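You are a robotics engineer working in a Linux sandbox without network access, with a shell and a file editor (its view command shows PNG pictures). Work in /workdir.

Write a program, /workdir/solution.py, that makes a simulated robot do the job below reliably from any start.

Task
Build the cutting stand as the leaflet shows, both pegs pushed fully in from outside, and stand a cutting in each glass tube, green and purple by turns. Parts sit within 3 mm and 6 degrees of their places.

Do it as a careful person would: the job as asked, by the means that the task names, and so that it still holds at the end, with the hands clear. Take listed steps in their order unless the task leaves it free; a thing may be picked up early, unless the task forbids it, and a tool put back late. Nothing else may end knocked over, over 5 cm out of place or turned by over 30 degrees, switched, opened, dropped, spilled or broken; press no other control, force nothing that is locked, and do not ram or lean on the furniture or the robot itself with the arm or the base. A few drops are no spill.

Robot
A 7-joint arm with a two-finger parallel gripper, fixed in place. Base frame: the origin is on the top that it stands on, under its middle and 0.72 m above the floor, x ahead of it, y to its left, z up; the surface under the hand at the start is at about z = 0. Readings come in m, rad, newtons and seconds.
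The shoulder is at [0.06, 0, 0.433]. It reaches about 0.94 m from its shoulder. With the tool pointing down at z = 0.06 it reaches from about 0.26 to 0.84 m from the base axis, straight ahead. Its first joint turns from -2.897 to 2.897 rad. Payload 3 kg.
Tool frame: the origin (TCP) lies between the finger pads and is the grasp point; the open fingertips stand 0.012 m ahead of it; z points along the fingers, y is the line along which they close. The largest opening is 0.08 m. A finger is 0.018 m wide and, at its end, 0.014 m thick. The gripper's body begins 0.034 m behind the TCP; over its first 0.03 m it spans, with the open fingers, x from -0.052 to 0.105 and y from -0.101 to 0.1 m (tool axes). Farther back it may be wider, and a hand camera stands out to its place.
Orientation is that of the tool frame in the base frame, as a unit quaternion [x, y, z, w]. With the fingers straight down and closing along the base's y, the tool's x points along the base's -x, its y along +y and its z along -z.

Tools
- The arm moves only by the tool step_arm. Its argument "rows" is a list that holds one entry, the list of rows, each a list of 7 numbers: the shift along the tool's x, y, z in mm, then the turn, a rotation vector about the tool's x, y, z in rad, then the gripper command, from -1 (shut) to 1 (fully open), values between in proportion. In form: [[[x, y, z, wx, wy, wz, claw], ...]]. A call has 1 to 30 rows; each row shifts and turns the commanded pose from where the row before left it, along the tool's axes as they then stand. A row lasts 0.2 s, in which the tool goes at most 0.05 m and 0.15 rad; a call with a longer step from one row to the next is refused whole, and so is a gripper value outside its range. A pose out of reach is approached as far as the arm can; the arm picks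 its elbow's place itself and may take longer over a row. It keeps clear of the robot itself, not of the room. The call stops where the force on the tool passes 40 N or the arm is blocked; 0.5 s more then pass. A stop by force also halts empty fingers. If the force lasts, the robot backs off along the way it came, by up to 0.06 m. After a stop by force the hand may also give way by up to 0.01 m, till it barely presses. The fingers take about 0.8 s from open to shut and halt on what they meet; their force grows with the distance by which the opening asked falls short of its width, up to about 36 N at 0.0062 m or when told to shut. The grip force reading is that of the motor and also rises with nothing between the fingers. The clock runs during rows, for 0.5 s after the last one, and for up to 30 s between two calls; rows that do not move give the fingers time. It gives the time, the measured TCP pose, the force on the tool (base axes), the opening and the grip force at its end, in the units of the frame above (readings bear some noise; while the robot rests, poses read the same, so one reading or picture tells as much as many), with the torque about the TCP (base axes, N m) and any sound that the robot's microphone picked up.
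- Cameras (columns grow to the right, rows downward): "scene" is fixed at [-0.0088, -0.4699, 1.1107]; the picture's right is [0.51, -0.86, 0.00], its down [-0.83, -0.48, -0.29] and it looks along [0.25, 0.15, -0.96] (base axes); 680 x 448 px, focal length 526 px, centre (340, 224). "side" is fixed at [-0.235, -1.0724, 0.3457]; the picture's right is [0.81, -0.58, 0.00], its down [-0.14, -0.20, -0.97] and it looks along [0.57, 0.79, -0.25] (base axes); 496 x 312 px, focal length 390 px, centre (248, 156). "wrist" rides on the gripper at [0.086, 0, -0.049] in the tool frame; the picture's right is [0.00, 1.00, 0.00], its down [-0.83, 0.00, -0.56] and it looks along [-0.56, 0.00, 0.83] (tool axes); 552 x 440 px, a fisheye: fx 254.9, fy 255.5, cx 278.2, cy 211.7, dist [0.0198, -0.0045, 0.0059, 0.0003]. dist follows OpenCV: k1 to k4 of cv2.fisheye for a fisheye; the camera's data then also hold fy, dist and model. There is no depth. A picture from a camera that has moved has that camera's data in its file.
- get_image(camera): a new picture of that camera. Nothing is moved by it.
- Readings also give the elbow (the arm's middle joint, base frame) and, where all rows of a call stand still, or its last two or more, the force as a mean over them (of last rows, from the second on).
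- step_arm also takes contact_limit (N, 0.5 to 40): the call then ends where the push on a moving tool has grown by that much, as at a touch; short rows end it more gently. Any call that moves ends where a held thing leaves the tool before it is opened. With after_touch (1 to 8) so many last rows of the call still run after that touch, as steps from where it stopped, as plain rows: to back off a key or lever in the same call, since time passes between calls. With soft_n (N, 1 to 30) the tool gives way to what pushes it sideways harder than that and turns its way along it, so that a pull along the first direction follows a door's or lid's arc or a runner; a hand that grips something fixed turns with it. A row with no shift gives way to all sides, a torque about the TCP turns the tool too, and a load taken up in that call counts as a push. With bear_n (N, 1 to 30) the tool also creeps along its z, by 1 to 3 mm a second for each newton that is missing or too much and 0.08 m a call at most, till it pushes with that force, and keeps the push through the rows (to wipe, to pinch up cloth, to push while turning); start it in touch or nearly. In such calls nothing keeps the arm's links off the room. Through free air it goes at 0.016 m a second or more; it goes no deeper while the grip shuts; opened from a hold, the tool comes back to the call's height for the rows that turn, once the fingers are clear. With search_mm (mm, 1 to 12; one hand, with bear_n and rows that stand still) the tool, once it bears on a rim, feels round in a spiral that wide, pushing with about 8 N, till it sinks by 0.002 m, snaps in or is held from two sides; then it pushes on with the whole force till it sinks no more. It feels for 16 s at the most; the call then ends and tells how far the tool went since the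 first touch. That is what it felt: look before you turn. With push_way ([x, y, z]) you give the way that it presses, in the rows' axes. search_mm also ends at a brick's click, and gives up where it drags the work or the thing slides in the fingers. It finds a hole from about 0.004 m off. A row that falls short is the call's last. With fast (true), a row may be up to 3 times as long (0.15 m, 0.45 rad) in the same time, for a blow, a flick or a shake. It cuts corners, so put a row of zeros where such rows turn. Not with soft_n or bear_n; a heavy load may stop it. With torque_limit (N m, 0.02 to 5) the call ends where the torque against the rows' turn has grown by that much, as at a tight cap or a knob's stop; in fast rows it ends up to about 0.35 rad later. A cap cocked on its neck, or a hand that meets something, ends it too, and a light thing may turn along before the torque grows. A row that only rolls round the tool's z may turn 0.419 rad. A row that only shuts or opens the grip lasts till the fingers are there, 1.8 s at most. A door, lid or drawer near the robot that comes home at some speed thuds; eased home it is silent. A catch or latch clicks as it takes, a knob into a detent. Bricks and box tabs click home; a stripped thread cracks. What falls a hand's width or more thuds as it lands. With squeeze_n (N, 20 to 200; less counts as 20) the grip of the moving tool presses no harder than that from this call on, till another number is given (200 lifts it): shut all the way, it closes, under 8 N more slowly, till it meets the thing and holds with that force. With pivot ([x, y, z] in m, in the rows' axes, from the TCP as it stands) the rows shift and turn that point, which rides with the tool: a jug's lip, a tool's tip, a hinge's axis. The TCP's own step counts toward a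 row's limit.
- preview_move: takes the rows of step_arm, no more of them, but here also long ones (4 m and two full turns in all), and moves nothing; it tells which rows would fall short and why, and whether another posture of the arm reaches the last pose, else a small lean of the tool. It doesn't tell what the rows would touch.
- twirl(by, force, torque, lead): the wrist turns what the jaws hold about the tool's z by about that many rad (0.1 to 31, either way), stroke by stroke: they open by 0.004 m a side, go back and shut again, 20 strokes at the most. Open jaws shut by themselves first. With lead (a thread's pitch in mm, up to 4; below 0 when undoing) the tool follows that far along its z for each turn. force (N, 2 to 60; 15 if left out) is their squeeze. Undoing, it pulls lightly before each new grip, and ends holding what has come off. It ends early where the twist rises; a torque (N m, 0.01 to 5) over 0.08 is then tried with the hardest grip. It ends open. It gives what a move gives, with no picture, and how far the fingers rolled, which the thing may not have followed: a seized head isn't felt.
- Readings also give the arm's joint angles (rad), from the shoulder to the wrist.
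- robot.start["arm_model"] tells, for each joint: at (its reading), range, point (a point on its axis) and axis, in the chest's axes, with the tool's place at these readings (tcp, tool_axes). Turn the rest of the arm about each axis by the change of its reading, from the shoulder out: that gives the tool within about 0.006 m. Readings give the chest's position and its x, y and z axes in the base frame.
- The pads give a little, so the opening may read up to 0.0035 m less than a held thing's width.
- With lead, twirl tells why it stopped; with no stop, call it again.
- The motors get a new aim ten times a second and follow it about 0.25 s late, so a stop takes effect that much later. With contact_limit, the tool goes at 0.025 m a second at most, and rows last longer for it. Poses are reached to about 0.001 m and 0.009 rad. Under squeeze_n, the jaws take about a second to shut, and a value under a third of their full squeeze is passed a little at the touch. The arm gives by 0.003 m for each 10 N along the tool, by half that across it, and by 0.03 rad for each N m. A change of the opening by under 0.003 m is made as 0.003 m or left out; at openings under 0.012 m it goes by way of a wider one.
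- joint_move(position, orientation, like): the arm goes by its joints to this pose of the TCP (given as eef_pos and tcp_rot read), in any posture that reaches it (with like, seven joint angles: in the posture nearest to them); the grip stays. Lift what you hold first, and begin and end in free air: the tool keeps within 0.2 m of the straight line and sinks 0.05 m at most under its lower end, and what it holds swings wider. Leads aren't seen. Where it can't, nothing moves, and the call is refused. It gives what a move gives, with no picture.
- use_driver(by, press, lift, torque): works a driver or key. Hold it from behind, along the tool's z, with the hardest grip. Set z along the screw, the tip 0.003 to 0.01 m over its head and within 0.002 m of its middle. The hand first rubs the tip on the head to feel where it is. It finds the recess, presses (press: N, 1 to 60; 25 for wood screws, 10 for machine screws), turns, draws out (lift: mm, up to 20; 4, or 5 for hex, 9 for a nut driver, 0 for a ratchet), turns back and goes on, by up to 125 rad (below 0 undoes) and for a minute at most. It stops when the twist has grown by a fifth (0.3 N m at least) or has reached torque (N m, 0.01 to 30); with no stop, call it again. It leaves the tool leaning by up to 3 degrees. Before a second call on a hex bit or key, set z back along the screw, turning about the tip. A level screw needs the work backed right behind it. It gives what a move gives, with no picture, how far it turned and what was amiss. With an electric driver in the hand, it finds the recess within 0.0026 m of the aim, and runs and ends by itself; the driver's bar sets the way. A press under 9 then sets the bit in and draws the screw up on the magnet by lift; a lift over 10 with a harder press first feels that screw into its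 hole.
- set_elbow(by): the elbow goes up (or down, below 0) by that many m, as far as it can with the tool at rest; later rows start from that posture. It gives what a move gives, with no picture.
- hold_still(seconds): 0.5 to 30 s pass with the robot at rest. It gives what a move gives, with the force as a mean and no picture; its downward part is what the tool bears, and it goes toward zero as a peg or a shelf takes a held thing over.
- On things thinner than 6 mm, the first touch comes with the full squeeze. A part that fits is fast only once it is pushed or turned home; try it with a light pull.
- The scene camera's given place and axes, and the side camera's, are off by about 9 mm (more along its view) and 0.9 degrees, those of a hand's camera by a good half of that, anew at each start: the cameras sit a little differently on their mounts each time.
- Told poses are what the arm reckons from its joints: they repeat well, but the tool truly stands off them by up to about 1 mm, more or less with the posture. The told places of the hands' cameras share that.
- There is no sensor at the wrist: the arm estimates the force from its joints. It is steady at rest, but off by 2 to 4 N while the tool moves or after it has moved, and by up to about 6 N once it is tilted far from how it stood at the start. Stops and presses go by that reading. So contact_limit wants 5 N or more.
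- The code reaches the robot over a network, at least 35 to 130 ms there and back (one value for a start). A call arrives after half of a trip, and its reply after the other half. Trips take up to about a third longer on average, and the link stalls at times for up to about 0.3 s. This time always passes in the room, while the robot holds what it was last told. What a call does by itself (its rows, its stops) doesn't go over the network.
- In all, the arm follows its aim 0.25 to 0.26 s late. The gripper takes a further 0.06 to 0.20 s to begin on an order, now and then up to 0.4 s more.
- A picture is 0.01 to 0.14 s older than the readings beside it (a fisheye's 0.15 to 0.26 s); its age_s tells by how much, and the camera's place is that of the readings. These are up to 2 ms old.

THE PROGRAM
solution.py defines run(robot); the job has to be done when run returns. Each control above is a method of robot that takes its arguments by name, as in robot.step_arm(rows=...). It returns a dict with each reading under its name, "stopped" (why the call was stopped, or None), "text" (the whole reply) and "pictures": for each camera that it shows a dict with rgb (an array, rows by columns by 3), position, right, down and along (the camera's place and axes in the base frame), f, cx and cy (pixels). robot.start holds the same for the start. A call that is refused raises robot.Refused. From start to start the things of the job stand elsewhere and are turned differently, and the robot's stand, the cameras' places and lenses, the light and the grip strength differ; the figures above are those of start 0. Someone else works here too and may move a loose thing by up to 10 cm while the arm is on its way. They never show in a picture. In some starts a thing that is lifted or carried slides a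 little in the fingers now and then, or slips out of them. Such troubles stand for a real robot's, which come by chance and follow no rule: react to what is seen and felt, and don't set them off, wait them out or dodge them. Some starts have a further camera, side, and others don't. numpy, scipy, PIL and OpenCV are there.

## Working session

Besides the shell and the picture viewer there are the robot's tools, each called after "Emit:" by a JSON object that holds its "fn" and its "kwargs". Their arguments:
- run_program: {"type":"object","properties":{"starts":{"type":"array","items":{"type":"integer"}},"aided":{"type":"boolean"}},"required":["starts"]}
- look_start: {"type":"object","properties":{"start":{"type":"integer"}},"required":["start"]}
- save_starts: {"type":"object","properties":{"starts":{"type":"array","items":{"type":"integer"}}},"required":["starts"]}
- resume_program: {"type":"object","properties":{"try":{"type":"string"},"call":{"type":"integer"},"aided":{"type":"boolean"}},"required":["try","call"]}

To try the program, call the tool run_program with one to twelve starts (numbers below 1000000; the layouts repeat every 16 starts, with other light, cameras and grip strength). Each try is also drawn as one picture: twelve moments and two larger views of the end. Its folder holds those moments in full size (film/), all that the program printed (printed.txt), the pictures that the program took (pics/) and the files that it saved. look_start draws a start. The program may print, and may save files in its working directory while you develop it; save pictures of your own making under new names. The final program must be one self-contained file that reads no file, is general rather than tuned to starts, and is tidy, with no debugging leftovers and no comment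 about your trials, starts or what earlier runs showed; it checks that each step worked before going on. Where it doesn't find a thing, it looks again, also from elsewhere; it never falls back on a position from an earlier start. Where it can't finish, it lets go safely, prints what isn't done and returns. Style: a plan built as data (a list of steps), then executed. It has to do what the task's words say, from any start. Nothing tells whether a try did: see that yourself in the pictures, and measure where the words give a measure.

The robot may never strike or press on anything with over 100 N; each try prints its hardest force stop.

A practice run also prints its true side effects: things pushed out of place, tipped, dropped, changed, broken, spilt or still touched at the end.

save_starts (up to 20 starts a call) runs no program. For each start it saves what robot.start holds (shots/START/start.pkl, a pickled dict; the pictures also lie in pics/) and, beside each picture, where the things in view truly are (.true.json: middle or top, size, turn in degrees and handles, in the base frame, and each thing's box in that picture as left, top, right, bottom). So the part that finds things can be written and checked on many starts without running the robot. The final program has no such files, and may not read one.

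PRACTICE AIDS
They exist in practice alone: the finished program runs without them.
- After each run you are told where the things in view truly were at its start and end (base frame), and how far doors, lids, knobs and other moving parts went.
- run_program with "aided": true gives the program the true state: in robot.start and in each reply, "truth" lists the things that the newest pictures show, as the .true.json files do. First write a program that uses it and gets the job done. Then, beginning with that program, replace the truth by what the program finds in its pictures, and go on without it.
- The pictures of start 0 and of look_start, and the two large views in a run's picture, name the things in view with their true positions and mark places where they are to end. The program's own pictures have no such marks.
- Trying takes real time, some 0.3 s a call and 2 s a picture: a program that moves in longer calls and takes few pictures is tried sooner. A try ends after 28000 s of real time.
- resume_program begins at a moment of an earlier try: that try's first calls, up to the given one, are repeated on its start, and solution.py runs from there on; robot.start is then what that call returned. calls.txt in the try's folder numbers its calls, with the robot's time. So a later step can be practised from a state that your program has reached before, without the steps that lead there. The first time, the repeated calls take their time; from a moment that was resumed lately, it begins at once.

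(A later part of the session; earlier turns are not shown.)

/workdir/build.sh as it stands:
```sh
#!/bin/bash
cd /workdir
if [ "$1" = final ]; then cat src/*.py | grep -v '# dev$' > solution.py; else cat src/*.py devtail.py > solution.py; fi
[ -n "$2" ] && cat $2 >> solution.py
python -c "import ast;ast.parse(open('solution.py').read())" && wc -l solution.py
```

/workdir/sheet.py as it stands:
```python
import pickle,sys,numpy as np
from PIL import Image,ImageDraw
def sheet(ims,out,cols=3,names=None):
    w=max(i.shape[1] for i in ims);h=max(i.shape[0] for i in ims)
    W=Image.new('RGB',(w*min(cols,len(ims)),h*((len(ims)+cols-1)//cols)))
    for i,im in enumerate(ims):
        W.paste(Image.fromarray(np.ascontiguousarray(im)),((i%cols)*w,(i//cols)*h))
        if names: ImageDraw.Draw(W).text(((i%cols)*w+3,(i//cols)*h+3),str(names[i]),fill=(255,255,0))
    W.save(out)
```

```bash
cd /workdir && cat src/80_job* src/90_run* devtail.py restore.py mkres.py lg.sh
```

```text
# ---------------------------------------------------------------- building the stand

# How a kind of part is fed into a hole, in mm: how far before the mouth it's lined up, how far past the mouth it's
# then sent, how far past it must get to count as in, and by how much one try after another is set off.
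Feed = collections.namedtuple("Feed", "hover plunge passed stride")
FEEDS = {"peg": Feed(5, 11, 3.5, 0.9), "cutting": Feed(12, 19.5, 10, 3.5)}
SNUG_FEED = Feed(5, 5.5, 2.5, 0.65)
PECKS = [np.zeros(2)] * 2 + [ring * heading(2 * np.pi * k / count)[:2] for ring, count in ((1, 6), (2, 8), (3, 8))
                             for k in np.arange(count).reshape(2, -1).T.ravel()]
PEG_OUT = 1.2 * MM      # a peg that stands out farther is pressed again


def posed(goal, tips, shifts):
    """The goal, shifted and turned so that each of its tips is off by its shift."""
    points = carry(goal, tips)
    span = points[-1] - points[0]
    turn = np.cross(span, shifts[-1] - shifts[0]) / max(span @ span, 1e-9)
    return pose(points.mean(0) + shifts.mean(0), turn) @ pose(-points.mean(0)) @ goal


def seat_of(step, kind, base):
    """The poses in which a part fills a step's place, and the way there, in the base frame."""
    if kind == "peg":
        turns = pose(turn=np.outer(np.arange(4) * np.pi / 2, EX))
    else:
        turns = turned(np.arange(0, 360, 15 if kind == "tube" else 180) * DEG)

    def rigid(grip):
        return base @ step.place @ turns, np.zeros(len(turns))

    def dropped(grip):
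        """A cutting is let go with the fingers over the tube's rim, and best with its wide leaves across the stand."""
        low = grip.T[2, 3] / MM - fingertip(np.arccos(-grip.T[2, 2]) / DEG)
        ups, yaws = (a.ravel() for a in np.meshgrid(max(TUBE_LENGTH + 2 - low, 0) + np.array([0, 25]),
                                                    np.arange(24) * 15 * DEG - np.arctan2(-grip.T[0, 1], grip.T[1, 1])))
        return base @ step.place @ pose(np.outer(ups * MM, EZ), np.outer(yaws, EZ)), ups / 40 + 1.5 * np.sin(yaws) ** 2

    return Seat(dropped if kind == "cutting" else rigid, list(np.array(step.way) * MM @ base[:3, :3].T))


@functools.lru_cache(None)
def pushes():
    """Poses of the shut hand, in a peg's axes, in which a fingertip lies against its head."""
    found, fingers = [], np.array(list(itertools.product((-9.5, 9.5), (-14, 14), [12]))) * MM
    for yaw, tilt, roll in itertools.product(range(0, 360, 90), range(-15, 61, 15), steps(45, 15)):
        T = pose(turn=-tilt * DEG * EY) @ frame((0, 0, 0), -EZ, heading(yaw * DEG))
        corners = carry(T, fingers)
        T = moved(T, np.array([-16 + 10 * min(tilt * DEG, 0), 0, -3.5 * (tilt <= 0)]) * MM - corners[np.argmax(corners[:, 0])] * [1, 0, 1])
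        found.append(Grip(pose(turn=roll * DEG * EX) @ T, 0.0, 0.0, 0.0))
    return found


class Builder(Handler):
    """The actions that the plan is made of."""

    def __init__(self, bench):
        super().__init__(bench)
        self.fumbles = 0        # how often the part in the hand has failed to go in

    def survey(self, step):
        self.bench.survey()

    def occupant(self, step):
        """The part that has been put at a step's place, if any."""
        return next((part for part, home in self.homes.items()
                     if part.name == step.part and np.linalg.norm((home - step.place)[:3, 3]) < 0.015), None)

    def depths(self, goal, axis):
        """How far the held part's tips are from where they'd be at a goal: along an axis, and across it."""
        tips = np.array(TIPS[self.part.kind]) * MM
        off = carry(inv(self.stand) @ self.part.at(), tips) - carry(goal, tips)
        return off @ axis, np.linalg.norm(np.cross(off, axis), axis=1)

    def tool_for(self, goal):
        """The tool's pose that has the held part at a goal in the base's axes."""
        return self.base.T @ goal @ inv(self.part.T)

    def feed(self, goal, axis, mouth):
        """Gets the held part's tips into the holes whose mouths lie so far (mm) along an axis from its goal."""
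        kind = self.part.kind
        feed, tips = FEEDS.get(kind, SNUG_FEED), np.array(TIPS[kind]) * MM
        across = np.array([v for v in np.eye(3) if abs(v @ axis) < 0.5])
        jumps, entered = LEANS if kind == "peg" else SHOVES, np.zeros(len(tips), bool)
        for peck in PECKS:
            aside = np.outer(~entered, feed.stride * peck @ across)
            before = posed(goal, tips, MM * (aside + np.outer(mouth + np.where(entered, -feed.plunge, feed.hover), axis)))
            inside = posed(goal, tips, MM * (aside + (mouth - feed.plunge) * axis))
            for _ in range(3):
                self.glide([self.tool_for(before)], 10)
                self.measure(jumps)
                note("  before", mouth, peck, np.array(self.depths(before, axis)).T.ravel() / MM)  # dev
                if self.depths(before, axis)[1].max() < 1.3 * feed.stride * MM:
                    break
            self.glide([self.tool_for(before), self.tool_for(inside)], 7)
            self.measure(jumps)
            note("  inside", np.array(self.depths(inside, axis)).T.ravel() / MM, self.arm.force)  # dev
            entered = self.depths(goal, axis)[0] < (mouth - feed.passed) * MM
            if entered.all():
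                return
        raise Trouble(f"the {self.part.name} doesn't go in")

    def install(self, step):
        """Puts a part in its place, unless one sits there already."""
        self.tidy_up()
        if self.occupant(step):
            self.inspect(self.occupant(step), step)
            return
        if self.part and self.fumbles > 1:
            self.park()
        self.fumbles *= self.part is not None
        kind = next(part.kind for part in self.bench.parts if part.name == step.part)
        if self.base not in self.bench.bodies and not self.bench.search(self.base):
            raise Trouble("the stand is nowhere to be seen")
        put = self.bring(step.part, seat_of(step, kind, self.base.T))
        part, goal, way = self.part, inv(self.base.T) @ put.goal, np.array(step.way) * MM
        self.bench.go(put.q)
        self.find_stand()
        self.fumbles += 1
        self.way_out = [self.tool_for(moved(goal, shift)) for shift in way[::-1]]
        self.glide(self.way_out[::-1], 10)
        axis = unit(way[-1])
        raised = (goal - step.place)[:3, 3] @ axis / MM
        for mouth in [step.mouths[0] - raised] + step.mouths[1:]:
            self.feed(goal, axis, mouth)
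        self.release(put.retreat, self.base)
        self.homes[part] = moved(goal, -raised * MM * axis)
        self.leave()
        self.inspect(part, step)

    def sight(self, part, axis):
        """Measures a part on the stand, which may stand out along an axis; gives its match."""
        home, bench, views = self.homes[part], self.bench, []
        for _ in range(3):
            if views or part.kind == "cutting":
                bench.go(bench.vantage(bench.outline(part), 0.2, views, steep=0.3))
            self.find_stand()
            views.append(self.view)
            if part.kind == "cutting":
                match = fit_cutting(part, views, bench.bodies, spread([4, 4, 6], [4, 4, 30]))
            else:
                part.T, outs = home, inv(home) @ pose(np.outer(np.arange(25) * MM, axis)) @ home
                match, _ = track(part, home, PLAY[part.kind], outs, views, bench.bodies)
            note("  sight", part.name, match, show(inv(home) @ part.T))  # dev
            if match.share > 0.55 and match.count >= 10 and len(views) > (part.kind == "cutting"):
                return
        raise self.lose(part, "doesn't show on the stand")

    def inspect(self, part, step):
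        """Makes sure that a part sits in its place."""
        axis = unit(step.way[-1])
        self.sight(part, axis)
        tips = np.array(TIPS[part.kind]) * MM
        off = carry(part.T, tips) - carry(self.homes[part], tips)
        if part.kind == "peg":
            self.homes[part] = moved(self.homes[part], (off @ axis) * axis)
        elif part.kind == "cutting":
            mouth = carry(part.T, (TUBE_LENGTH - 2) * MM * EZ) - step.place[:3, 3]
            if np.linalg.norm(mouth[:2]) > (TUBE_RADIUS + 2) * MM or off[0] @ axis > 0.04:
                raise self.lose(part, "isn't in its tube")
        elif np.linalg.norm(off, axis=1).max() > 2.2 * MM:
            del self.homes[part]
            raise Trouble(f"the {part.name} doesn't sit right")

    def press(self, step):
        """Pushes a peg fully in with a fingertip."""
        self.tidy_up()
        peg, axis, way = self.occupant(step), unit(step.way[-1]), np.array(step.way) * MM
        if peg is None:
            raise Trouble("there is no peg to press")
        for beyond in (6, 8, 10, None):
            self.homes[peg] = step.place @ pose(turn=np.round(twist(inv(step.place) @ peg.T)[3] / (np.pi / 2)) * np.pi / 2 * EX)
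            self.sight(peg, axis)
            out = (peg.T - step.place)[:3, 3] @ axis
            note("  peg out", out / MM)  # dev
            if out < PEG_OUT:
                return
            self.homes[peg] = moved(self.homes[peg], out * axis)
            seat = Seat(lambda grip: ([self.base.T @ step.place], [0.0]), list(way @ self.base.T[:3, :3].T))
            push, put = Planner(self.bench, peg).best_put(pushes(), seat)
            if put is None or beyond is None:
                break
            self.come(put.q, 0.0)
            self.find_stand()
            tools = [self.base.T @ moved(step.place, shift) @ push.T for shift in [*way, -beyond * MM * axis]]
            self.way_out = tools[-2::-1]
            self.glide(tools, 10)
            self.leave()
        raise Trouble("the peg doesn't go fully in")


# ---------------------------------------------------------------- the plan

# A step: what it's called, its action, the part, the part's place in the base's axes, the way there as shifts in mm,
# and how far before its place the part meets the mouth of a hole (the last 4 mm are checked like a hole of their own).
Step = collections.namedtuple("Step", "text action part place way mouths", defaults=[None] * 4)
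PEG_TILT = spot(24, 0, 0) @ pose(turn=3 * DEG * EY) @ spot(-24, 0, 0)       # head up, as the end leans under the push
PEG_PLACES = {side: spot(side * 123.9, 0, PEG_HEIGHT, 90 + 90 * side) for side in (1, -1)}

PRESS_PEGS = [Step("peg pressed fully in", Builder.press, "peg", place, [(side * 16, 0, 35), (side * 16, 0, 0)])
              for side, place in PEG_PLACES.items()]
STAND_CUTTINGS = [Step(f"{colour} cutting in tube {tube + 1}", Builder.install, f"{colour} cutting",
                       spot(-HOLES[tube], 0, 2 - CUP_DEPTH), [(0, 0, 125)], [TUBE_LENGTH - 2, 18])
                  for tube, colour in enumerate(("green", "purple", "green", "purple", "green"))]

# The stages in their order; within a stage, a step that fails is tried again after the others.
PLAN = [
    [Step("survey of the table", Builder.survey)],
    [Step("end in the base", Builder.install, "end", spot(x, 0, 0), [(0, 0, 50)], [TENON, 4]) for x in (END_AT, -END_AT)],
    [Step("lower rail on the ends", Builder.install, "lower rail", spot(0, 0, LOW_SEAT + 5), [(0, 0, 105)],
          [END_TOP - LOW_SEAT, TOP_SEAT - LOW_SEAT, 4])],
    [Step("top rail on the ends", Builder.install, "top rail", spot(0, 0, TOP_SEAT + 5), [(0, 0, 63)], [END_TOP - TOP_SEAT, 4])],
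    [step for (side, place), press in zip(PEG_PLACES.items(), PRESS_PEGS) for step in (
        Step("peg in its end", Builder.install, "peg", place @ PEG_TILT, [(side * 34, 0, 35), (side * 34, 0, 0)], [24, 15]), press)],
    [Step(f"tube {tube + 1} in the stand", Builder.install, "tube", spot(-x, 0, -CUP_DEPTH), [(0, 0, 105)],
          [top + RAIL_THICK + CUP_DEPTH for top in (TOP_SEAT, LOW_SEAT)] + [4]) for tube, x in enumerate(HOLES)],
    STAND_CUTTINGS,
    PRESS_PEGS + STAND_CUTTINGS,
]
TRIES = 5


def work_through(stage, builder):
    """Carries out the steps of a stage; gives those that failed for good."""
    queue, failed = collections.deque((step, 1) for step in stage), []
    while queue:
        step, tries = queue.popleft()
        checkpoint(builder, step)  # dev
        try:
            step.action(builder, step)
        except (Trouble, builder.arm.robot.Refused) as trouble:
            print(f"{step.text}: {trouble}")
            if tries < TRIES:
                queue.append((step, tries + 1))
            else:
                failed.append(step)
    return failed


def run(robot):
    builder = Builder(Bench(Arm(robot)))
    for index, stage in enumerate(PLAN):
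        failed = work_through(stage, builder)
        if failed:
            undone = failed + [step for later in PLAN[index + 1:-1] for step in later]
            print("Not done: " + "; ".join(step.text for step in undone))
            break
    else:
        print("The stand is built, with a cutting in each tube.")


# dev recorder
import pickle as _pickle, time as _time, traceback as _tb
np.set_printoptions(precision=2, suppress=True, linewidth=200)
_S = {'n': 0, 'bench': None, 't': 0}
import builtins as _bi
def _log(*a):
    with open('log.txt', 'a') as f: _bi.print(*a, file=f)
_OUT = []
def print(*a):
    _log('!!', *a); _OUT.append(' '.join(map(str, a)))
def show(T): return np.concatenate([T[:3, 3] * 1000, Rotation.from_matrix(T[:3, :3]).as_euler('xyz', degrees=True)]).round(2)
def _state(bench):
    every = list(dict.fromkeys(bench.bodies + bench.parts)); w = _S.get('worker')
    return dict(known=[b in bench.bodies for b in every], homes=[(every.index(b), T) for b, T in w.homes.items()], opening=bench.arm.opening,
                grip=None if w.grip is None else tuple(w.grip), anchor=w.anchor, way_out=w.way_out, step=_S.get('step'), aim=bench.arm.aim,
                bodies=[(b.name, b.kind, b.colour, b.at().copy(), b.T.copy(), b.parent.name if b.parent else None) for b in every],
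                mounts={k: m.T.copy() for k, m in bench.arm.mounts.items()}, tool=bench.arm.T.copy())
def note(*a):
    _log(f'[{_S["n"]}]', *a)
    if _S['bench'] is not None:
        with open('notes.pkl', 'ab') as f: _pickle.dump((_S['n'], str(a[0]), _state(_S['bench'])), f)
def checkpoint(worker, step):
    _S['bench'] = worker.bench; _S['worker'] = worker; _S['step'] = [(i, j) for i, st in enumerate(PLAN) for j, x in enumerate(st) if x is step][0]
    note('=== step', step[0], 't', _S['t'], 'cpu', round(_time.process_time()))
class _Rec:
    def __init__(s, r):
        s.r, s.start, s.Refused, s.f = r, r.start, r.Refused, open('rec.pkl', 'wb')
        _pickle.dump(('start', {}, dict(r.start)), s.f)
    def __getattr__(s, name):
        def call(**kw):
            _S['n'] += 1
            try:
                out = getattr(s.r, name)(**kw)
            except s.Refused as e:
                _pickle.dump((name, kw, str(e)), s.f); s.f.flush(); _log(f'  [{_S["n"]}] REFUSED {name}: {e}'); raise
            _pickle.dump((name, kw, dict(out)), s.f); s.f.flush()
            _S['t'] = out.get('time_s', _S['t'])
            if name != 'get_image' and out.get('stopped'): _log(f'  [{_S["n"]}] STOP {out["stopped"].replace("stopped in ", "").replace(": the force on the tool changed by as much as was asked; the commanded pose now lies on the row" + chr(39) + "s line, as far along as the tool got", " touch")} F={out.get("force")}')
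            if name != 'get_image' and 'sound' in out.get('text', ''): _log(f'  [{_S["n"]}]', [l for l in out['text'].split('\n') if 'sound' in l])
            return out
        return call
_run = run
def run(robot):
    t = _time.time()
    try:
        _run(_Rec(robot))
    except Exception:
        print(_tb.format_exc())
    _bi.print(len(_OUT), 'messages; last:', ' | '.join(x[-400:] if 'Traceback' in x else x[:90] for x in _OUT[-2:]), 'real', round(_time.time() - t))
def restore(robot):
    r = robot.hold_still(seconds=0.5)
    robot.start = dict(r); robot.start['pictures'] = {c: robot.get_image(camera=c)['pictures'][c] for c in ('wrist', 'scene')}
    arm = Arm(robot); bench = Bench(arm); w = Builder(bench)
    for k, T in _STATE['mounts'].items(): arm.mounts[k].T = T
    pool = [bench.board, bench.tray, bench.base, bench.leaflet, bench.counter] + bench.parts + bench.bodies
    by = {'hand': arm.hand, 'board': bench.board, 'tray': bench.tray, 'base': bench.base, None: None}
    every = []; bench.bodies = []
    for (name, kind, col, W, T, par), known in zip(_STATE['bodies'], _STATE['known']):
        c = [b for b in pool if b.name == name]
        if c: b = c[0]; pool.remove(b)
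        else: b = Body(name, cutting_shape(), kind=kind, colour=col); bench.parts.append(b)
        b.T, b.parent = T, by[par]; every.append(b)
        if known: bench.bodies.append(b)
        if par == 'hand': w.part = b
    arm.opening = _STATE['opening']; w.anchor = _STATE['anchor']; w.way_out = _STATE['way_out']
    if _STATE['grip']: w.grip = Grip(*_STATE['grip'])
    for k, T in _STATE['homes']: w.homes[every[k]] = T
    _S['bench'] = bench; _S['worker'] = w
    return w
def carry_on(w, stages=99):
    i, j = _STATE['step']
    for stage in ([PLAN[i][j:]] + PLAN[i + 1:])[:stages]:
        if work_through(stage, w): print('FAILED'); break
def go(w): carry_on(w)
def _run(robot):
    go(restore(robot))
def truths(robot, cams=('wrist', 'scene')):
    out = {}
    for c in cams:
        for t in robot.get_image(camera=c).get('truth', []):
            out[(t['name'], tuple(t['centre']))] = t
    return list(out.values())
"""python mkres.py run n extra.py : dev build that restores the bench as noted at call n, then runs go(worker) of extra.py"""
import sys,pickle,base64,subprocess,glob
run,n,extra=sys.argv[1],int(sys.argv[2]),sys.argv[3]
f=open(sorted(glob.glob(f'/workdir/runs/{run}*/notes.pkl'))[0],'rb'); N=[]
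while True:
    try: N.append(pickle.load(f))
    except Exception: break
st=[x for x in N if x[0]<=n][-1]
print('state from note',st[0],st[1])
code=f'''
import base64 as _b64
_STATE=_pickle.loads(_b64.b64decode({base64.b64encode(pickle.dumps(st[2]))!r}))
'''+open('/workdir/restore.py').read()+open(extra).read()
open('/tmp/extra_res.py','w').write(code)
subprocess.run(['/workdir/build.sh','dev','/tmp/extra_res.py'])
#!/bin/bash
# lg.sh run from to : compact log
f=$(ls -d /workdir/runs/$1*|head -1); f=$( [ -f $f/log.txt ] && echo $f/log.txt || echo $f/printed.txt )
sed -E 's/t=[0-9.]+ step_arm stopped: stopped in (row [0-9]+): the force on the tool changed.*got/STOP \1/; s/Match\(share=([0-9]\.[0-9]{1,2})[0-9]*, count=([0-9]+)\)/\1 \2/; s/ +/ /g; s/\[ /[/g; s/ \]/]/g' $f | awk -v a=${2:-0} -v b=${3:-99999} '{ if (match($0,/^ ?\[[0-9]+\]/)) { n=substr($0,RSTART,RLENGTH); gsub(/[^0-9]/,"",n); n+=0 } if (n>=a && n<=b) print }'
```

```bash
cd /workdir && ./lg.sh 013_start4 280 460 | cut -c1-150
```

```text
[280] stand 0.81 429 False [329.21 369.46 22.21 0.13 -0.01 99.61] lean 0.0
[280] sight peg 0.56 27 [-0.88 -0.01 0.02 -0.31 -0.37 -0.15]
[280] peg out 0.8804159856252713
[280] === step tube 1 in the stand t 431.8 cpu 73
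[280] take tube True 0.0 [0. 0. 102. 180. 0. -30.]
[284] recognise tube 0.76 35 [0.25 -0.45 0.29 0.21 -0.16 -0.]
[286] width 0.0246 squeeze 24.9 off [-0.3 -0.06 0.32 -0.14 -0.15 0.06]
[292] held 0.73 50 [2. 0.44 -1.56 0.47 -3.16 -0.07]
[292] stand 0.82 225 False [329.31 369.22 21.89 -0.03 -0.05 99.66] lean 0.0
[295] held 0.71 50 [2.12 0.49 -1.54 0.5 -3.19 -0.07]
[295] stand 0.79 233 False [329.58 368.96 22.04 -0.08 -0.03 99.6] lean 0.0
[295] before 79.0 [0. 0.] [0.38 0.74]
[297] held 0.74 41 [1.96 0.45 -1.56 0.5 -3.15 -0.07]
[297] stand 0.77 227 False [329.2 367.9 21.76 -0.05 -0.07 99.61] lean -0.0
[297] inside [-0.09 1.41] [1.3 1.9 1.4]
 [298] STOP row 2 F=[1.5, 1.7, 1.1]
[300] held 0.69 39 [2.07 0.53 -1.52 0.4 -3.2 -0.07]
[300] stand 0.75 223 False [328.96 367.6 21.89 -0.31 -0.1 99.79] lean -0.0
[300] before 37.0 [0. 0.] [30.59 2.3]
 [301] STOP row 2 F=[1.1, 2.0, 2.0]
[303] held 0.69 41 [0.39 0.81 -1.49 0.36 -0.14 -0.06]
[303] stand 0.72 230 False [328.88 366.94 21.82 -0.4 -0.07 99.65] lean -0.0
[303] before 37.0 [0. 0.] [30.64 1.27]
 [304] STOP row 2 F=[0.8, 1.1, 0.9]
[306] held 0.8 39 [0.29 0.79 -1.55 0.39 -0.11 -0.06]
[306] stand 0.76 225 False [329.11 367.88 21.95 -0.14 -0.05 99.59] lean -0.0
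[306] before 37.0 [0. 0.] [30.59 0.28]
 [307] STOP row 1 F=[1.7, 1.0, 0.7]
[309] held 0.74 39 [0.24 0.79 -1.64 0.37 -0.06 -0.06]
[309] stand 0.7 223 False [328.93 366.92 21.83 -0.35 -0.12 99.68] lean 0.0
[309] inside [40.89 1.24] [1.9 1. 0.5]
 [310] STOP row 2 F=[1.5, 0.8, 0.5]
[312] held 0.67 41 [0.06 0.96 -1.69 0.37 -0.01 -0.06]
[312] stand 0.77 221 False [328.86 368.02 21.97 -0.14 0.01 99.56] lean -0.0
[312] before 37.0 [0. 0.] [29.95 1.55]
 [313] STOP row 2 F=[2.1, 1.5, 1.8]
[315] held 0.66 38 [0.53 0.71 -1.6 0.33 -0.16 -0.06]
[315] stand 0.77 218 False [328.83 368.26 21.84 -0.12 -0.01 99.54] lean 0.0
[315] before 37.0 [0. 0.] [30.05 2.89]
[317] held 0.81 26 [-1.01 0.31 -1.63 0.04 1.85 -0.06]
[317] stand 0.7 196 False [329.24 367. 21.82 -0.12 -0.07 99.58] lean -0.0
[317] before 37.0 [0. 0.] [-0.64 0.69]
[319] held 0.84 22 [-0.98 0.2 -1.63 -0.01 1.85 -0.06]
[319] stand 0.71 210 False [329.02 366.44 22.26 -0.08 -0.01 99.55] lean 0.0
[319] inside [0.23 1.66] [1.1 0.5 2.7]
 [320] STOP row 1 F=[0.0, 0.6, 3.2]
[322] held 0.85 22 [-1.04 0.14 -1.66 -0.02 1.88 -0.06]
[322] stand 0.73 208 False [328.88 366.54 22.07 -0.06 -0.03 99.55] lean -0.0
[322] before 4 [0. 0.] [21.61 2.04]
 [323] STOP row 1 F=[-0.2, 2.0, 2.9]
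[325] held 0.9 22 [-1.15 -0.07 -1.73 -0.08 1.92 -0.06]
[325] stand 0.71 210 False [328.86 366.02 22.1 0. -0.02 99.5] lean 0.0
[325] before 4 [0. 0.] [21.56 2.55]
 [326] STOP row 1 F=[1.2, 2.1, 2.9]
[328] held 0.86 23 [-1.23 0.02 -1.75 -0.05 1.95 -0.06]
[328] stand 0.73 210 False [329. 365.66 22.16 -0.01 -0.03 99.5] lean -0.0
[328] before 4 [0. 0.] [21.61 2.71]
 [329] STOP row 1 F=[-0.3, 2.2, 2.2]
[331] held 0.89 23 [-1.17 -0.01 -1.76 -0.06 1.92 -0.06]
[331] stand 0.73 214 False [329.09 366.5 22. -0.05 -0. 99.5] lean 0.0
[331] inside [32.02 2.23] [-0.1 1.9 2.]
 [332] STOP row 2 F=[1.4, 2.2, 3.1]
[334] held 0.85 22 [-1.36 0. -1.85 -0.07 2.01 -0.06]
[334] stand 0.72 206 False [329.38 365.66 22.29 -0.03 -0.04 99.53] lean -0.0
[334] before 4 [0. 0.] [21.48 3.34]
 [335] STOP row 1 F=[0.9, 1.9, 2.7]
[337] held 0.86 23 [-1.31 -0.05 -1.87 -0.09 1.98 -0.06]
[337] stand 0.7 213 False [329.26 365.55 22.12 -0.02 -0.02 99.49] lean -0.0
[337] before 4 [0. 0.] [21.58 2.91]
 [338] STOP row 1 F=[0.3, 1.3, 1.8]
[340] held 0.83 23 [-1.32 -0.04 -1.87 -0.09 1.99 -0.06]
[340] stand 0.7 215 False [329.26 365.97 22.41 -0.09 -0.04 99.55] lean -0.0
[340] before 4 [0. 0.] [21.49 2.26]
 [341] STOP row 1 F=[0.5, 1.1, 1.7]
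[343] held 0.81 23 [-1.31 0. -1.88 -0.06 1.98 -0.06]
[343] stand 0.7 218 False [329.01 366.77 22.17 0.03 -0.03 99.56] lean -0.0
[343] inside [31.95 2.19] [0.3 0.8 1.]
 [344] STOP row 1 F=[1.1, 1.5, 2.6]
[346] held 0.85 22 [-1.43 0.12 -1.99 -0.01 2.03 -0.06]
[346] stand 0.66 210 False [329.24 365.49 22.37 -0.03 -0.02 99.5] lean -0.0
[346] before 4 [1. 0.] [21.57 2.62]
 [347] STOP row 1 F=[0.6, 2.4, 4.0]
[349] held 0.75 23 [-1.37 -0.14 -1.91 -0.16 2. -0.06]
[349] stand 0.71 209 False [329.4 365.71 22.39 0.01 -0.03 99.61] lean -0.0
[349] before 4 [1. 0.] [21.34 2.55]
 [350] STOP row 1 F=[0.0, 2.6, 3.4]
[352] held 0.83 24 [-1.36 0.01 -2.09 0.07 2.43 -0.06]
[352] stand 0.68 213 False [329.59 365.3 22.52 -0.06 0.24 99.57] lean 0.0
[352] before 4 [1. 0.] [21.47 1.58]
 [353] STOP row 1 F=[0.5, 1.8, 1.9]
[355] held 0.87 24 [-1.38 0.02 -2.11 0.09 2.44 -0.06]
[355] stand 0.7 210 False [329.5 365.42 22.25 -0.01 -0.03 99.53] lean -0.0
[355] inside [31.98 1.49] [-0.2 2.7 1.7]
 [356] STOP row 1 F=[-0.3, 1.6, 3.0]
[358] held 0.84 23 [-1.35 0.02 -2.14 0.09 2.42 -0.06]
[358] stand 0.71 212 False [329.07 366.17 22.26 0.02 0.01 99.59] lean 0.0
[358] before 4 [-1. 0.] [21.46 2.06]
 [359] STOP row 1 F=[-2.3, 1.7, 2.6]
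[361] held 0.89 24 [-1.53 -0. -2.17 0.08 2.5 -0.06]
[361] stand 0.71 210 False [329.13 365.92 22.06 0.07 -0.04 99.54] lean 0.0
[361] before 4 [-1. 0.] [21.33 2.63]
 [362] STOP row 1 F=[-0.3, 1.0, 1.5]
[364] held 0.82 23 [-1.51 -0.04 -2.18 0.05 2.5 -0.06]
[364] stand 0.69 209 False [329.56 365.53 22.25 -0.04 -0.06 99.54] lean 0.0
[364] before 4 [-1. 0.] [21.42 2.93]
 [365] STOP row 1 F=[-0.3, 2.3, 2.5]
[367] held 0.84 24 [-1.47 0. -2.21 0.07 2.48 -0.06]
[367] stand 0.7 211 False [329.66 366.37 21.96 -0.16 -0.05 99.57] lean 0.0
[367] inside [31.95 2.34] [-0.2 1.8 0.9]
 [368] STOP row 1 F=[-1.2, 1.9, 2.2]
[370] held 0.83 23 [-1.62 0.02 -2.31 0.08 2.54 -0.06]
[370] stand 0.69 211 False [329.78 366.16 22.14 -0.13 -0.07 99.56] lean 0.0
[370] before 4 [0.5 0.87] [21.36 2.36]
 [371] STOP row 2 F=[-0.8, 1.5, 1.7]
[373] held 0.79 24 [-1.68 -0.02 -2.24 0.04 2.59 -0.06]
[373] stand 0.69 214 False [329.61 366.99 21.96 -0.13 -0.03 99.54] lean 0.0
[373] before 4 [0.5 0.87] [21.33 2.1]
 [374] STOP row 1 F=[-0.3, 1.9, 2.4]
[376] held 0.76 23 [-1.74 -0.06 -2.22 0.02 2.61 -0.06]
[376] stand 0.7 212 False [329.73 366.7 22.02 -0.18 -0.05 99.52] lean 0.0
[376] before 4 [0.5 0.87] [21.22 2.24]
 [377] STOP row 1 F=[0.0, 2.5, 2.1]
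[379] held 0.84 23 [-1.69 0. -2.34 0.08 2.57 -0.06]
[379] stand 0.69 211 False [330.01 365.66 22.07 -0.17 -0.07 99.56] lean 0.0
[379] inside [31.95 2.47] [-0.3 1.9 1.3]
 [380] STOP row 1 F=[-0.3, 2.7, 2.3]
[382] held 0.78 23 [-1.8 -0.04 -2.25 0.03 2.63 -0.06]
[382] stand 0.67 212 False [329.63 366.81 22.08 -0.19 -0.05 99.6] lean 0.0
[382] before 4 [-0.5 -0.87] [21.3 2.03]
 [383] STOP row 1 F=[-0.7, 2.2, 2.2]
[385] held 0.76 23 [-1.77 -0.08 -2.25 0.01 2.62 -0.06]
[385] stand 0.69 211 False [329.01 366.54 22.31 0.05 -0.03 99.55] lean 0.0
[385] before 4 [-0.5 -0.87] [21.2 2.09]
 [386] STOP row 2 F=[-1.0, 2.0, 1.9]
[388] held 0.73 24 [-1.6 -0.1 -2.22 0.01 2.53 -0.06]
[388] stand 0.7 209 False [329.22 366.24 22.26 -0. -0.04 99.54] lean -0.0
[388] before 4 [-0.5 -0.87] [21.09 2.62]
 [389] STOP row 1 F=[-0.6, 1.5, 2.2]
[391] held 0.7 24 [-1.42 0.01 -2.08 0.08 2.46 -0.06]
[391] stand 0.7 211 False [329.15 366.36 22.45 -0.08 0.12 99.47] lean 0.0
[391] inside [31.39 2.44] [-2.4 2. 1.5]
 [392] STOP row 1 F=[-0.8, 1.9, 1.8]
[394] held 0.72 24 [-1.38 0.02 -2.12 0.06 2.45 -0.06]
[394] stand 0.69 210 False [329.09 366.11 22.31 0.05 -0.01 99.5] lean 0.0
[394] before 4 [-0.5 0.87] [20.89 3.48]
 [395] STOP row 1 F=[-0.1, 1.9, 1.9]
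[397] held 0.79 23 [-1.37 0. -2. 0.07 2.45 -0.06]
[397] stand 0.7 212 False [328.97 365.54 22.45 0.13 -0.02 99.49] lean 0.0
[397] before 4 [-0.5 0.87] [20.7 3.65]
 [398] STOP row 1 F=[0.0, 1.0, 1.5]
[400] held 0.75 23 [-1.4 0.02 -2.03 0.08 2.46 -0.06]
[400] stand 0.68 214 False [329.47 365.58 21.88 0.02 -0.01 99.46] lean 0.0
[400] before 4 [-0.5 0.87] [20.82 3.69]
 [401] STOP row 1 F=[0.3, 1.0, 1.5]
[403] held 0.68 23 [-1.39 0.01 -2.1 0.06 2.46 -0.06]
[403] stand 0.69 216 False [329.33 367.26 22.12 -0.02 -0.01 99.53] lean 0.0
[403] inside [31.36 2.63] [0.1 0.8 1.2]
 [404] STOP row 1 F=[0.6, 1.7, 2.6]
[406] held 0.68 23 [-1.5 0.02 -2.16 0.07 2.5 -0.06]
[406] stand 0.71 215 False [329.32 365.27 22.23 0.09 -0.04 99.52] lean -0.0
[406] before 4 [0.5 -0.87] [21.08 2.9]
 [407] STOP row 2 F=[0.5, 2.6, 2.4]
[409] held 0.77 24 [-1.48 0.03 -2.23 0.05 2.49 -0.06]
[409] stand 0.7 214 False [329.2 365.23 22.13 0.06 -0.02 99.52] lean 0.0
[409] before 4 [0.5 -0.87] [20.78 3.06]
 [410] STOP row 1 F=[1.0, 1.4, 4.0]
[412] held 0.65 23 [-1.53 -0.03 -2.2 0.02 2.51 -0.06]
[412] stand 0.71 212 False [329.28 365.33 22.1 0.03 -0.04 99.56] lean -0.0
[412] before 4 [0.5 -0.87] [20.64 3.07]
 [413] STOP row 1 F=[0.7, 1.0, 0.9]
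[415] held 0.67 23 [-1.54 -0.01 -2.21 0.02 2.52 -0.06]
[415] stand 0.71 213 False [329.4 365.1 22.19 0.05 -0.05 99.58] lean 0.0
[415] inside [31.25 3.03] [0.5 2.4 1.7]
 [416] STOP row 2 F=[0.8, 1.8, 1.4]
[418] held 0.69 23 [-1.65 0.02 -2.29 0.03 2.56 -0.06]
[418] stand 0.67 214 False [329.47 365.05 22.15 0.09 0.01 99.58] lean 0.0
[418] before 4 [2. 0.] [20.9 2.82]
 [419] STOP row 1 F=[0.5, 2.1, 2.0]
[421] held 0.69 24 [-3.29 0.06 -2.53 0.03 3.71 -0.06]
[421] stand 0.69 214 False [329.22 365.51 22.22 0.06 0.02 99.55] lean 0.0
[421] before 4 [2. 0.] [20.96 2.79]
 [422] STOP row 2 F=[0.1, 1.8, 1.6]
[424] held 0.58 23 [-3.66 0.29 -2.67 0.11 3.88 -0.06]
[424] stand 0.69 214 False [329.11 366.65 22.16 0.05 -0.04 99.65] lean 0.0
[424] before 4 [2. 0.] [20.96 2.97]
 [425] STOP row 1 F=[0.2, 0.8, 2.3]
[427] held 0.64 24 [-3.26 0.28 -2.55 0.1 3.7 -0.06]
[427] stand 0.68 212 False [329.21 365.87 22.27 0.06 -0.05 99.62] lean -0.0
[427] inside [31.1 4.07] [0.5 0.4 2.]
 [428] STOP row 2 F=[1.5, 0.4, 0.6]
[430] held 0.68 23 [-3.18 0.28 -2.52 0.1 3.67 -0.06]
[430] stand 0.71 213 False [329.31 365.41 22.32 0.08 -0.03 99.56] lean 0.0
[430] before 4 [-2. 0.] [20.49 5.6]
 [431] STOP row 2 F=[1.0, 0.8, 1.6]
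[433] held 0.73 22 [-3.01 0.19 -2.5 0.07 3.6 -0.06]
[433] stand 0.68 214 False [329.15 365.55 22.33 0.13 -0.06 99.58] lean -0.0
[433] before 4 [-2. 0.] [20.46 4.55]
 [434] STOP row 2 F=[0.8, 1.1, 1.8]
[436] held 0.79 22 [-2.91 0.12 -2.5 0.06 3.55 -0.06]
[436] stand 0.69 212 False [329.23 365.47 22.29 0.1 -0.07 99.59] lean -0.0
[436] before 4 [-2. 0.] [20.34 3.22]
 [437] STOP row 2 F=[0.5, 0.5, 1.4]
[439] held 0.75 22 [-3.42 0.15 -2.7 0.08 3.77 -0.06]
[439] stand 0.68 210 False [329.31 365.47 22.31 0.07 -0.02 99.55] lean 0.0
[439] inside [31.02 2.21] [-0.4 1.6 2.1]
 [440] STOP row 2 F=[0.4, 1.3, 2.9]
[442] held 0.75 23 [-3.53 0.26 -2.79 0.14 3.81 -0.06]
[442] stand 0.67 213 False [329.27 365.64 22.36 0.07 -0.01 99.58] lean 0.0
[442] before 4 [1.41 1.41] [20.49 1.43]
 [443] STOP row 1 F=[0.9, 1.4, 1.7]
[445] held 0.67 23 [-3.61 -0. -2.8 0.01 3.85 -0.06]
[445] stand 0.7 213 False [329.27 366.18 22.05 0.08 -0.02 99.61] lean -0.0
[445] before 4 [1.41 1.41] [20.31 1.42]
 [446] STOP row 2 F=[1.4, 1.5, 1.4]
[448] held 0.71 24 [-3.28 0.18 -2.58 0.12 3.7 -0.06]
[448] stand 0.67 214 False [329.27 365.35 22.26 0.05 -0.03 99.58] lean -0.0
[448] before 4 [1.41 1.41] [20.07 2.17]
 [449] STOP row 1 F=[0.9, 0.9, 1.5]
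[451] held 0.65 23 [-3.32 0.22 -2.59 0.09 3.73 -0.06]
[451] stand 0.68 215 False [329.01 365.22 22.25 0.06 -0.01 99.68] lean -0.0
[451] inside [30.53 2.8] [1.3 1.5 1.]
 [452] STOP row 2 F=[1.0, 1.7, 1.5]
[454] held 0.9 26 [-6.17 0.79 -2.64 -0.05 3.1 -0.06]
[454] stand 0.7 219 False [328.96 366.66 22.03 0.11 0.01 99.59] lean -0.0
[454] before 4 [-1.41 -1.41] [19.94 6.9]
 [455] STOP row 1 F=[1.2, 1.8, 0.9]
[457] held 0.88 25 [-6.23 0.78 -2.65 -0.11 3.12 -0.06]
[457] stand 0.7 217 False [328.9 367.01 21.88 0.11 0.01 99.55] lean -0.0
[457] before 4 [-1.41 -1.41] [20.12 6.92]
 [458] STOP row 1 F=[0.7, 1.8, 1.4]
[460] held 0.87 25 [-6.27 0.78 -2.65 -0.1 3.13 -0.06]
[460] stand 0.69 217 False [329.14 367.11 21.84 0.03 0.01 99.52] lean 0.0
[460] before 4 [-1.41 -1.41] [20.15 6.85]
```

```bash
cd /workdir && cat dev.py ov.py t14.py t22.py t23.py; ls runs; ls runs/013_start4 | head -20
```

```text
import glob,pickle,sys,json,time
_src=''.join(open(f).read() for f in sorted(glob.glob('/workdir/src/*.py')))
exec(compile(_src,'solution_dev','exec'))
from sheet import sheet
from PIL import Image
np.set_printoptions(precision=3,suppress=True,linewidth=170)
def draw(view,bodies,others=(),zoom=2,gain=1.0,flip=True,crop=None):
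    im=cv2.resize(np.clip(view.rgb*gain,0,255).astype(np.uint8),None,fx=zoom,fy=zoom,interpolation=cv2.INTER_CUBIC)
    for b in bodies:
        P=view.edges(b,list(bodies)+list(others))
        held=b.chain()[-1].name=='hand'
        if getattr(b,'colour',None) is not None:
            P=np.array([[0,0,z] for z in range(0,158,6)]+[[0,y,132] for y in (-34,-22,-10,10,22,34)])*MM
            P=np.repeat(carry(b.at(view.tool),P)[:,None],5,1)
        if not len(P): continue
        uv=(view.project(P)+.5)*zoom-.5
        for u in uv[:,2]:
            if np.abs(u).max()<1e4: cv2.circle(im,tuple(int(x*16) for x in u),12 if zoom>1 else 6,(255,0,0) if held or getattr(b,'colour',None) else (0,255,0),-1,cv2.LINE_AA,4)
    if crop is not None: im=im[crop[1]*zoom:crop[3]*zoom,crop[0]*zoom:crop[2]*zoom]
    return im[::-1,::-1] if flip and view.dist is not None else im
def toolof(o):
    T=pose(o['eef_pos']); T[:3,:3]=Rotation.from_quat(o['tcp_rot']).as_matrix(); return T
def P(x,y,z,yaw): return pose([x,y,z],[0,0,yaw*DEG])
def show(T): return np.concatenate([T[:3,3]*1000,Rotation.from_matrix(T[:3,:3]).as_euler('xyz',degrees=True)]).round(2)
def orth(view,T,xr,yr,res,grid=10,gain=1.0):
    """plane z=0 of pose T; ranges in mm; y up"""
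    from PIL import ImageDraw
    xs=np.arange(xr[0],xr[1],res);ys=np.arange(yr[1],yr[0],-res)
    X,Y=np.meshgrid(xs,ys)
    uv=view.project(carry(T,np.stack([X,Y,0*X],-1)*MM)).astype(np.float32)
    im=np.clip(cv2.remap(view.rgb,uv[...,0],uv[...,1],cv2.INTER_CUBIC)*gain,0,255).astype(np.uint8)
    if grid:
        I=Image.fromarray(im);D=ImageDraw.Draw(I,'RGBA')
        for x in np.arange(np.ceil(xr[0]/grid)*grid,xr[1],grid):
            c=(x-xr[0])/res; D.line([(c,0),(c,len(ys))],fill=(0,255,255,45)); D.text((c+1,0),f'{x:.0f}',fill=(255,255,0))
        for y in np.arange(np.ceil(yr[0]/grid)*grid,yr[1],grid):
            c=(yr[1]-y)/res; D.line([(0,c),(len(xs),c)],fill=(0,255,255,45)); D.text((0,c),f'{y:.0f}',fill=(255,255,0))
        im=np.array(I)
    return im
def true_bodies(s):
    from util import truth
    t=truth(s); g=lambda n:[x for x in t if x['name']==n]
    out={}
    b=g('cutting stand base')[0]; out['base']=Body('base',base_shape(),P(*b['centre'][:2],.022,b['yaw']))
    lo=np.array(g('lower rail')[0]['centre']); 
    if g('top rail'): y=unit((np.array(g('top rail')[0]['centre'])-lo)*[1,1,0])
    else: y=unit((lo-np.array(b['centre']))*[1,1,0])
    yw=g('lower rail')[0]['yaw']
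    if heading((yw+90)*DEG)@y<0: yw+=180
    T=P(lo[0],lo[1],0,yw); out['tray']=Body('tray',tray_shape(),T)
    out['low']=Body('low',rail_shape(40.6),T@pose([0,0,.02])); out['top']=Body('top',rail_shape(28.8),T@pose([0,.087,.02]))
    for k,x in enumerate((5,85)): out[f'end{k}']=Body('end',end_shape(),T@P(x*MM,-.09,.026,90))
    for k,x in enumerate((-112,-67)): out[f'peg{k}']=Body('peg',peg_shape(),T@P(x*MM,-.0926,.015,90))
    tb=np.array([x['centre'] for x in g('glass tube')]); c=tb.mean(0); x=unit(tb[-1]-tb[0])
    if x@(c-lo)<0: x=-x
    T=frame([c[0],c[1],0],EZ,x); out['board']=Body('board',board_shape(),T)
    for k in range(5):
        out[f'tube{k}']=Body('tube',tube_shape(),T@pose([(k-2)*.05,0,.008]))
    return out
def records(run):
    f=open(sorted(glob.glob(f'/workdir/runs/{run}*/rec.pkl'))[0],'rb'); out=[]
    while True:
        try: out.append(pickle.load(f))
        except Exception: return out
class EndOfReplay(BaseException): pass
class Replay:
    class Refused(Exception): pass
    def __init__(s,run,stop=None):
        s.L=records(run); s.start=s.L[0][2]; s.n=0; s.stop=stop
    def __getattr__(s,name):
        def call(**kw):
            s.n+=1
            if s.n>=len(s.L) or (s.stop and s.n>s.stop): raise EndOfReplay()
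            n,k,o=s.L[s.n]
            if n!=name: print('DIVERGED at',s.n,n,name); raise EndOfReplay()
            if isinstance(o,str): raise s.Refused(o)
            return o
        return call
RUNS={0:'005_start0',7:'005_start7',**{s:f'006_start{s}' for s in (1,2,3,4,5,6,8)},**{s:f'007_start{s}' for s in range(9,16)}}
class PicArm(Arm):
    """plays back only the pictures of a run"""
    def __init__(s,run):
        s.L=records(run)
        class R: start=s.L[0][2]
        Arm.__init__(s,R)
        s.pics={c:[o for n,k,o in s.L[1:] if n=='get_image' and k['camera']==c] for c in ('wrist','scene')}
        s.prev={id(o):p for (_,_,p),(n,k,o) in zip(s.L,s.L[1:])}
    def glide(s,*a,**k): return True
    def look(s,camera='wrist'):
        o=s.pics[camera].pop(0); r=o
        while 'eef_pos' not in r: r=s.prev[id(r)]
        s._note(r); v=s._view(camera,o['pictures'][camera]); s.hand.T=v.tool; return v
class PicBench(Bench):
    def look_at(s,*a,**k): return s.arm.look()
def surveyed(s):
    """bench with saved survey result and the survey's views"""
    b=PicBench(PicArm(RUNS[s])); a=b.arm
    T,M=pickle.load(open(f'/workdir/v/survey{s}.pkl','rb'))
    for n in T: getattr(b,n).T=T[n]
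    for k in M: a.mounts[k].T=M[k]
    for x in (b.board,b.tray,b.base): b.bodies+=b.group(x)
    b.bodies.append(b.leaflet)
    views=[a.look() for _ in range(len(a.pics['wrist']))]
    a.look('scene'); views.append(a.look('scene'))
    return b,views
def tile(ims,cols):
    h=max(i.shape[0] for i in ims); w=max(i.shape[1] for i in ims)
    out=np.zeros((h*-(-len(ims)//cols),w*cols,3),np.uint8)
    for k,i in enumerate(ims): out[k//cols*h:k//cols*h+i.shape[0],k%cols*w:k%cols*w+i.shape[1]]=i
    return out
def save(im,name): Image.fromarray(np.ascontiguousarray(im)).save(f'/workdir/v/{name}.png')
def note(*a): pass
SHAPES={'table':table_shape,'mounting':mounting_shape,'board':board_shape,'tray':tray_shape,'base':base_shape,'leaflet':leaflet_shape,'counter':counter_shape,
 'lower rail':lambda:rail_shape(40.6),'top rail':lambda:rail_shape(28.8),'end':end_shape,'peg':peg_shape,'tube':tube_shape,'green cutting':cutting_shape,'purple cutting':cutting_shape}
def notes(run):
    f=open(sorted(glob.glob(f'/workdir/runs/{run}*/notes.pkl'))[0],'rb'); out=[]
    while True:
        try: out.append(pickle.load(f))
        except Exception: return out
@functools.lru_cache(2)
def run_data(run): return records(run),notes(run)
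def view_at(run,n,mounts):
    L,_=run_data(run)
    while L[n][0]!='get_image': n-=1
    m=n
    while isinstance(L[m][2],str) or 'eef_pos' not in L[m][2]: m-=1
    cam=L[n][1]['camera']; mt=Mount(); mt.T=mounts.get(cam,np.eye(4))
    return View(L[n][2]['pictures'][cam],mt,toolof(L[m][2]),round(L[m][2]['width'],3))
def state_at(run,n,first=True):
    """view of the picture at or before call n, and the bodies as noted first at or after n"""
    L,N=run_data(run); c=[x for x in N if x[0]>=n]; st=c[0][2] if first else [x for x in c if x[0]==c[0][0]][-1][2]
    v=view_at(run,n,st['mounts']); hand=Body('hand',None,v.tool); B=[]
    for name,kind,col,W,T,par in st['bodies']:
        if name not in SHAPES: continue
        b=Body(name,SHAPES[name](),W,kind=kind,colour=col); b.par=par
        if par=='hand': b.parent=hand; b.T=T
        B.append(b)
    for b in B:
        if b.par and b.par!='hand': b.ride([x for x in B if x.name==b.par][0])
    return v,B
from dev import *
run=sys.argv[1]; ims=[]; zoom=2; crop=None; cols=2; raw=False
for a in sys.argv[2:]:
    if a[0]=='z': zoom=int(a[1:]); continue
    if a[0]=='c': crop=list(map(int,a[1:].split(','))); continue
    if a[0]=='k': cols=int(a[1:]); continue
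    if a=='raw': raw=not raw; continue
    if a[0]=='@': run=a[1:]; continue
    v,B=state_at(run,int(a))
    sh=[b for b in B if b.kind in('base','end','rail','peg','tube','cutting','board','tray')]
    im=np.ascontiguousarray(draw(v,[] if raw else sh,[b for b in B if b not in sh],zoom,gain=min(2.5,110/np.median(v.rgb)),crop=crop))
    cv2.putText(im,a,(8,25),0,.8,(255,255,0),2); ims.append(im)
save(tile(ims,cols),'ov')
from dev import *
def setup(s):
    b,views=surveyed(s)
    if (b.base.T[:2,0]@b.base.T[:2,3])<0: b.base.T=b.base.T@turned(np.pi)
    for col,T in pickle.load(open(f'v/cut{s}.pkl','rb'))[:]:
        if sum(p.colour==col for p in b.parts)<(3 if col=='green' else 2):
            k=Body(col+' cutting',cutting_shape(),T,kind='cutting',colour=col); b.parts.append(k); b.bodies.append(k)
    return b
tl=lambda X:round(np.degrees(np.arccos(-X[2,2])))
def dry(b,quiet=False):
    w=Builder(b)
    for step in [x for st in PLAN[:-1] for x in st if x.part]:
        t=time.time()
        if step.action is Builder.press:
            peg=w.occupant(step); way=np.array(step.way)*MM
            if not peg: continue
            push,put=Planner(b,peg).best_put(pushes(),Seat(lambda grip: ([b.base.T @ step.place], [0.0]), list(way @ b.base.T[:3, :3].T)))
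            print('   press',put and (round(put.cost,1),tl(push.T),round(yaw_of(push.T)/DEG))); continue
        loose=[p for p in b.parts if p.name==step.part and p not in w.homes]
        seat=seat_of(step,loose[0].kind,b.base.T); tag=''; put=None
        for k in range(3):
            try: r,direct=w.choose(loose,seat)
            except Trouble: r=None; break
            p=r.part
            if direct: put=Planner(b,p).best_put([r.grip],seat)[1]; break
            pl=Planner(b,p); pp=pl.best_put([r.grip],pl.parking())[1]; tag+=f'PARK({r.cost:.1f}) '; p.parent=None; p.T=pp.goal
        if not put: print('  ',step.text,tag,'NONE',round(time.time()-t,1)); p=loose[0]; p.parent=b.base; p.T=step.place; w.homes[p]=p.T; continue
        if tag or not quiet or r.cost>8: print('  ',step.text,tag,round(r.cost,1),'grip',(r.grip.T[:3,3]*1e3).round(),round(r.grip.width*1e3),'tilt',tl(p.at()@r.grip.T),tl(put.goal@r.grip.T),'cam',(put.goal@r.grip.T)[2,0].round(1),'lift',len(r.lift),'put',round(put.cost,1),show(inv(b.base.T)@put.goal)[[2,5]],round(time.time()-t,1),'s',flush=True)
        p.parent=b.base; p.put(put.goal)
        if p.kind=='cutting': p.T[2,3]=-.001
        w.homes[p]=p.T
if __name__=='__main__':
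  for s in map(int,sys.argv[1:]):
    b=setup(s); print('start',s); dry(b)
from t14 import *
for s in map(int,sys.argv[1:]):
    b=setup(s); print('start',s,show(b.base.T)); dry(b,True)
from dev import *
run=sys.argv[1]; a,b=int(sys.argv[2]),int(sys.argv[3])
L,N=run_data(run)
B=[x for x in N if x[0]<=a][-1][2]; base=[W for n,k,c,W,T,p in B['bodies'] if n=='base'][0]
T=None
for n in range(1,b+1):
    name,kw,o=L[n]
    if isinstance(o,str) or 'eef_pos' not in o: continue
    new=toolof(o)
    if name=='step_arm' and n>=a:
        C=T.copy()
        for r in kw['rows'][0]: C=C@pose(np.array(r[:3])*MM,r[3:6])
        d=lambda X,Y:(base[:3,:3].T@(Y[:3,3]-X[:3,3])*1e3).round(2)
        w=lambda X,Y:(base[:3,:3].T@Rotation.from_matrix(Y[:3,:3]@X[:3,:3].T).as_rotvec()/DEG).round(2)
        aim=[x for x in N if x[0]>=n][0][2]['aim']
        print(n,len(kw['rows'][0]),kw.get('contact_limit'),'asked',d(T,C),w(T,C),'went',d(T,new),w(T,new),'T-aim',d(aim,new),w(aim,new),'STOP' if o['stopped'] else '')
    T=new
002_start0
003_start7
004_start0
005_start0
005_start7
006_start1
006_start2
006_start3
006_start4
006_start5
006_start6
006_start8
007_start10
007_start11
007_start12
007_start13
007_start14
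007_start15
007_start9
008_start14
008_start3
008_start5
008_start7
009_start14
010_start14
011_start14
012_start14
013_start4
013_start5
013_start7
013_start9
014_start9
calls.txt
film
film.png
notes.pkl
pics
printed.txt
rec.pkl
solution.py
```

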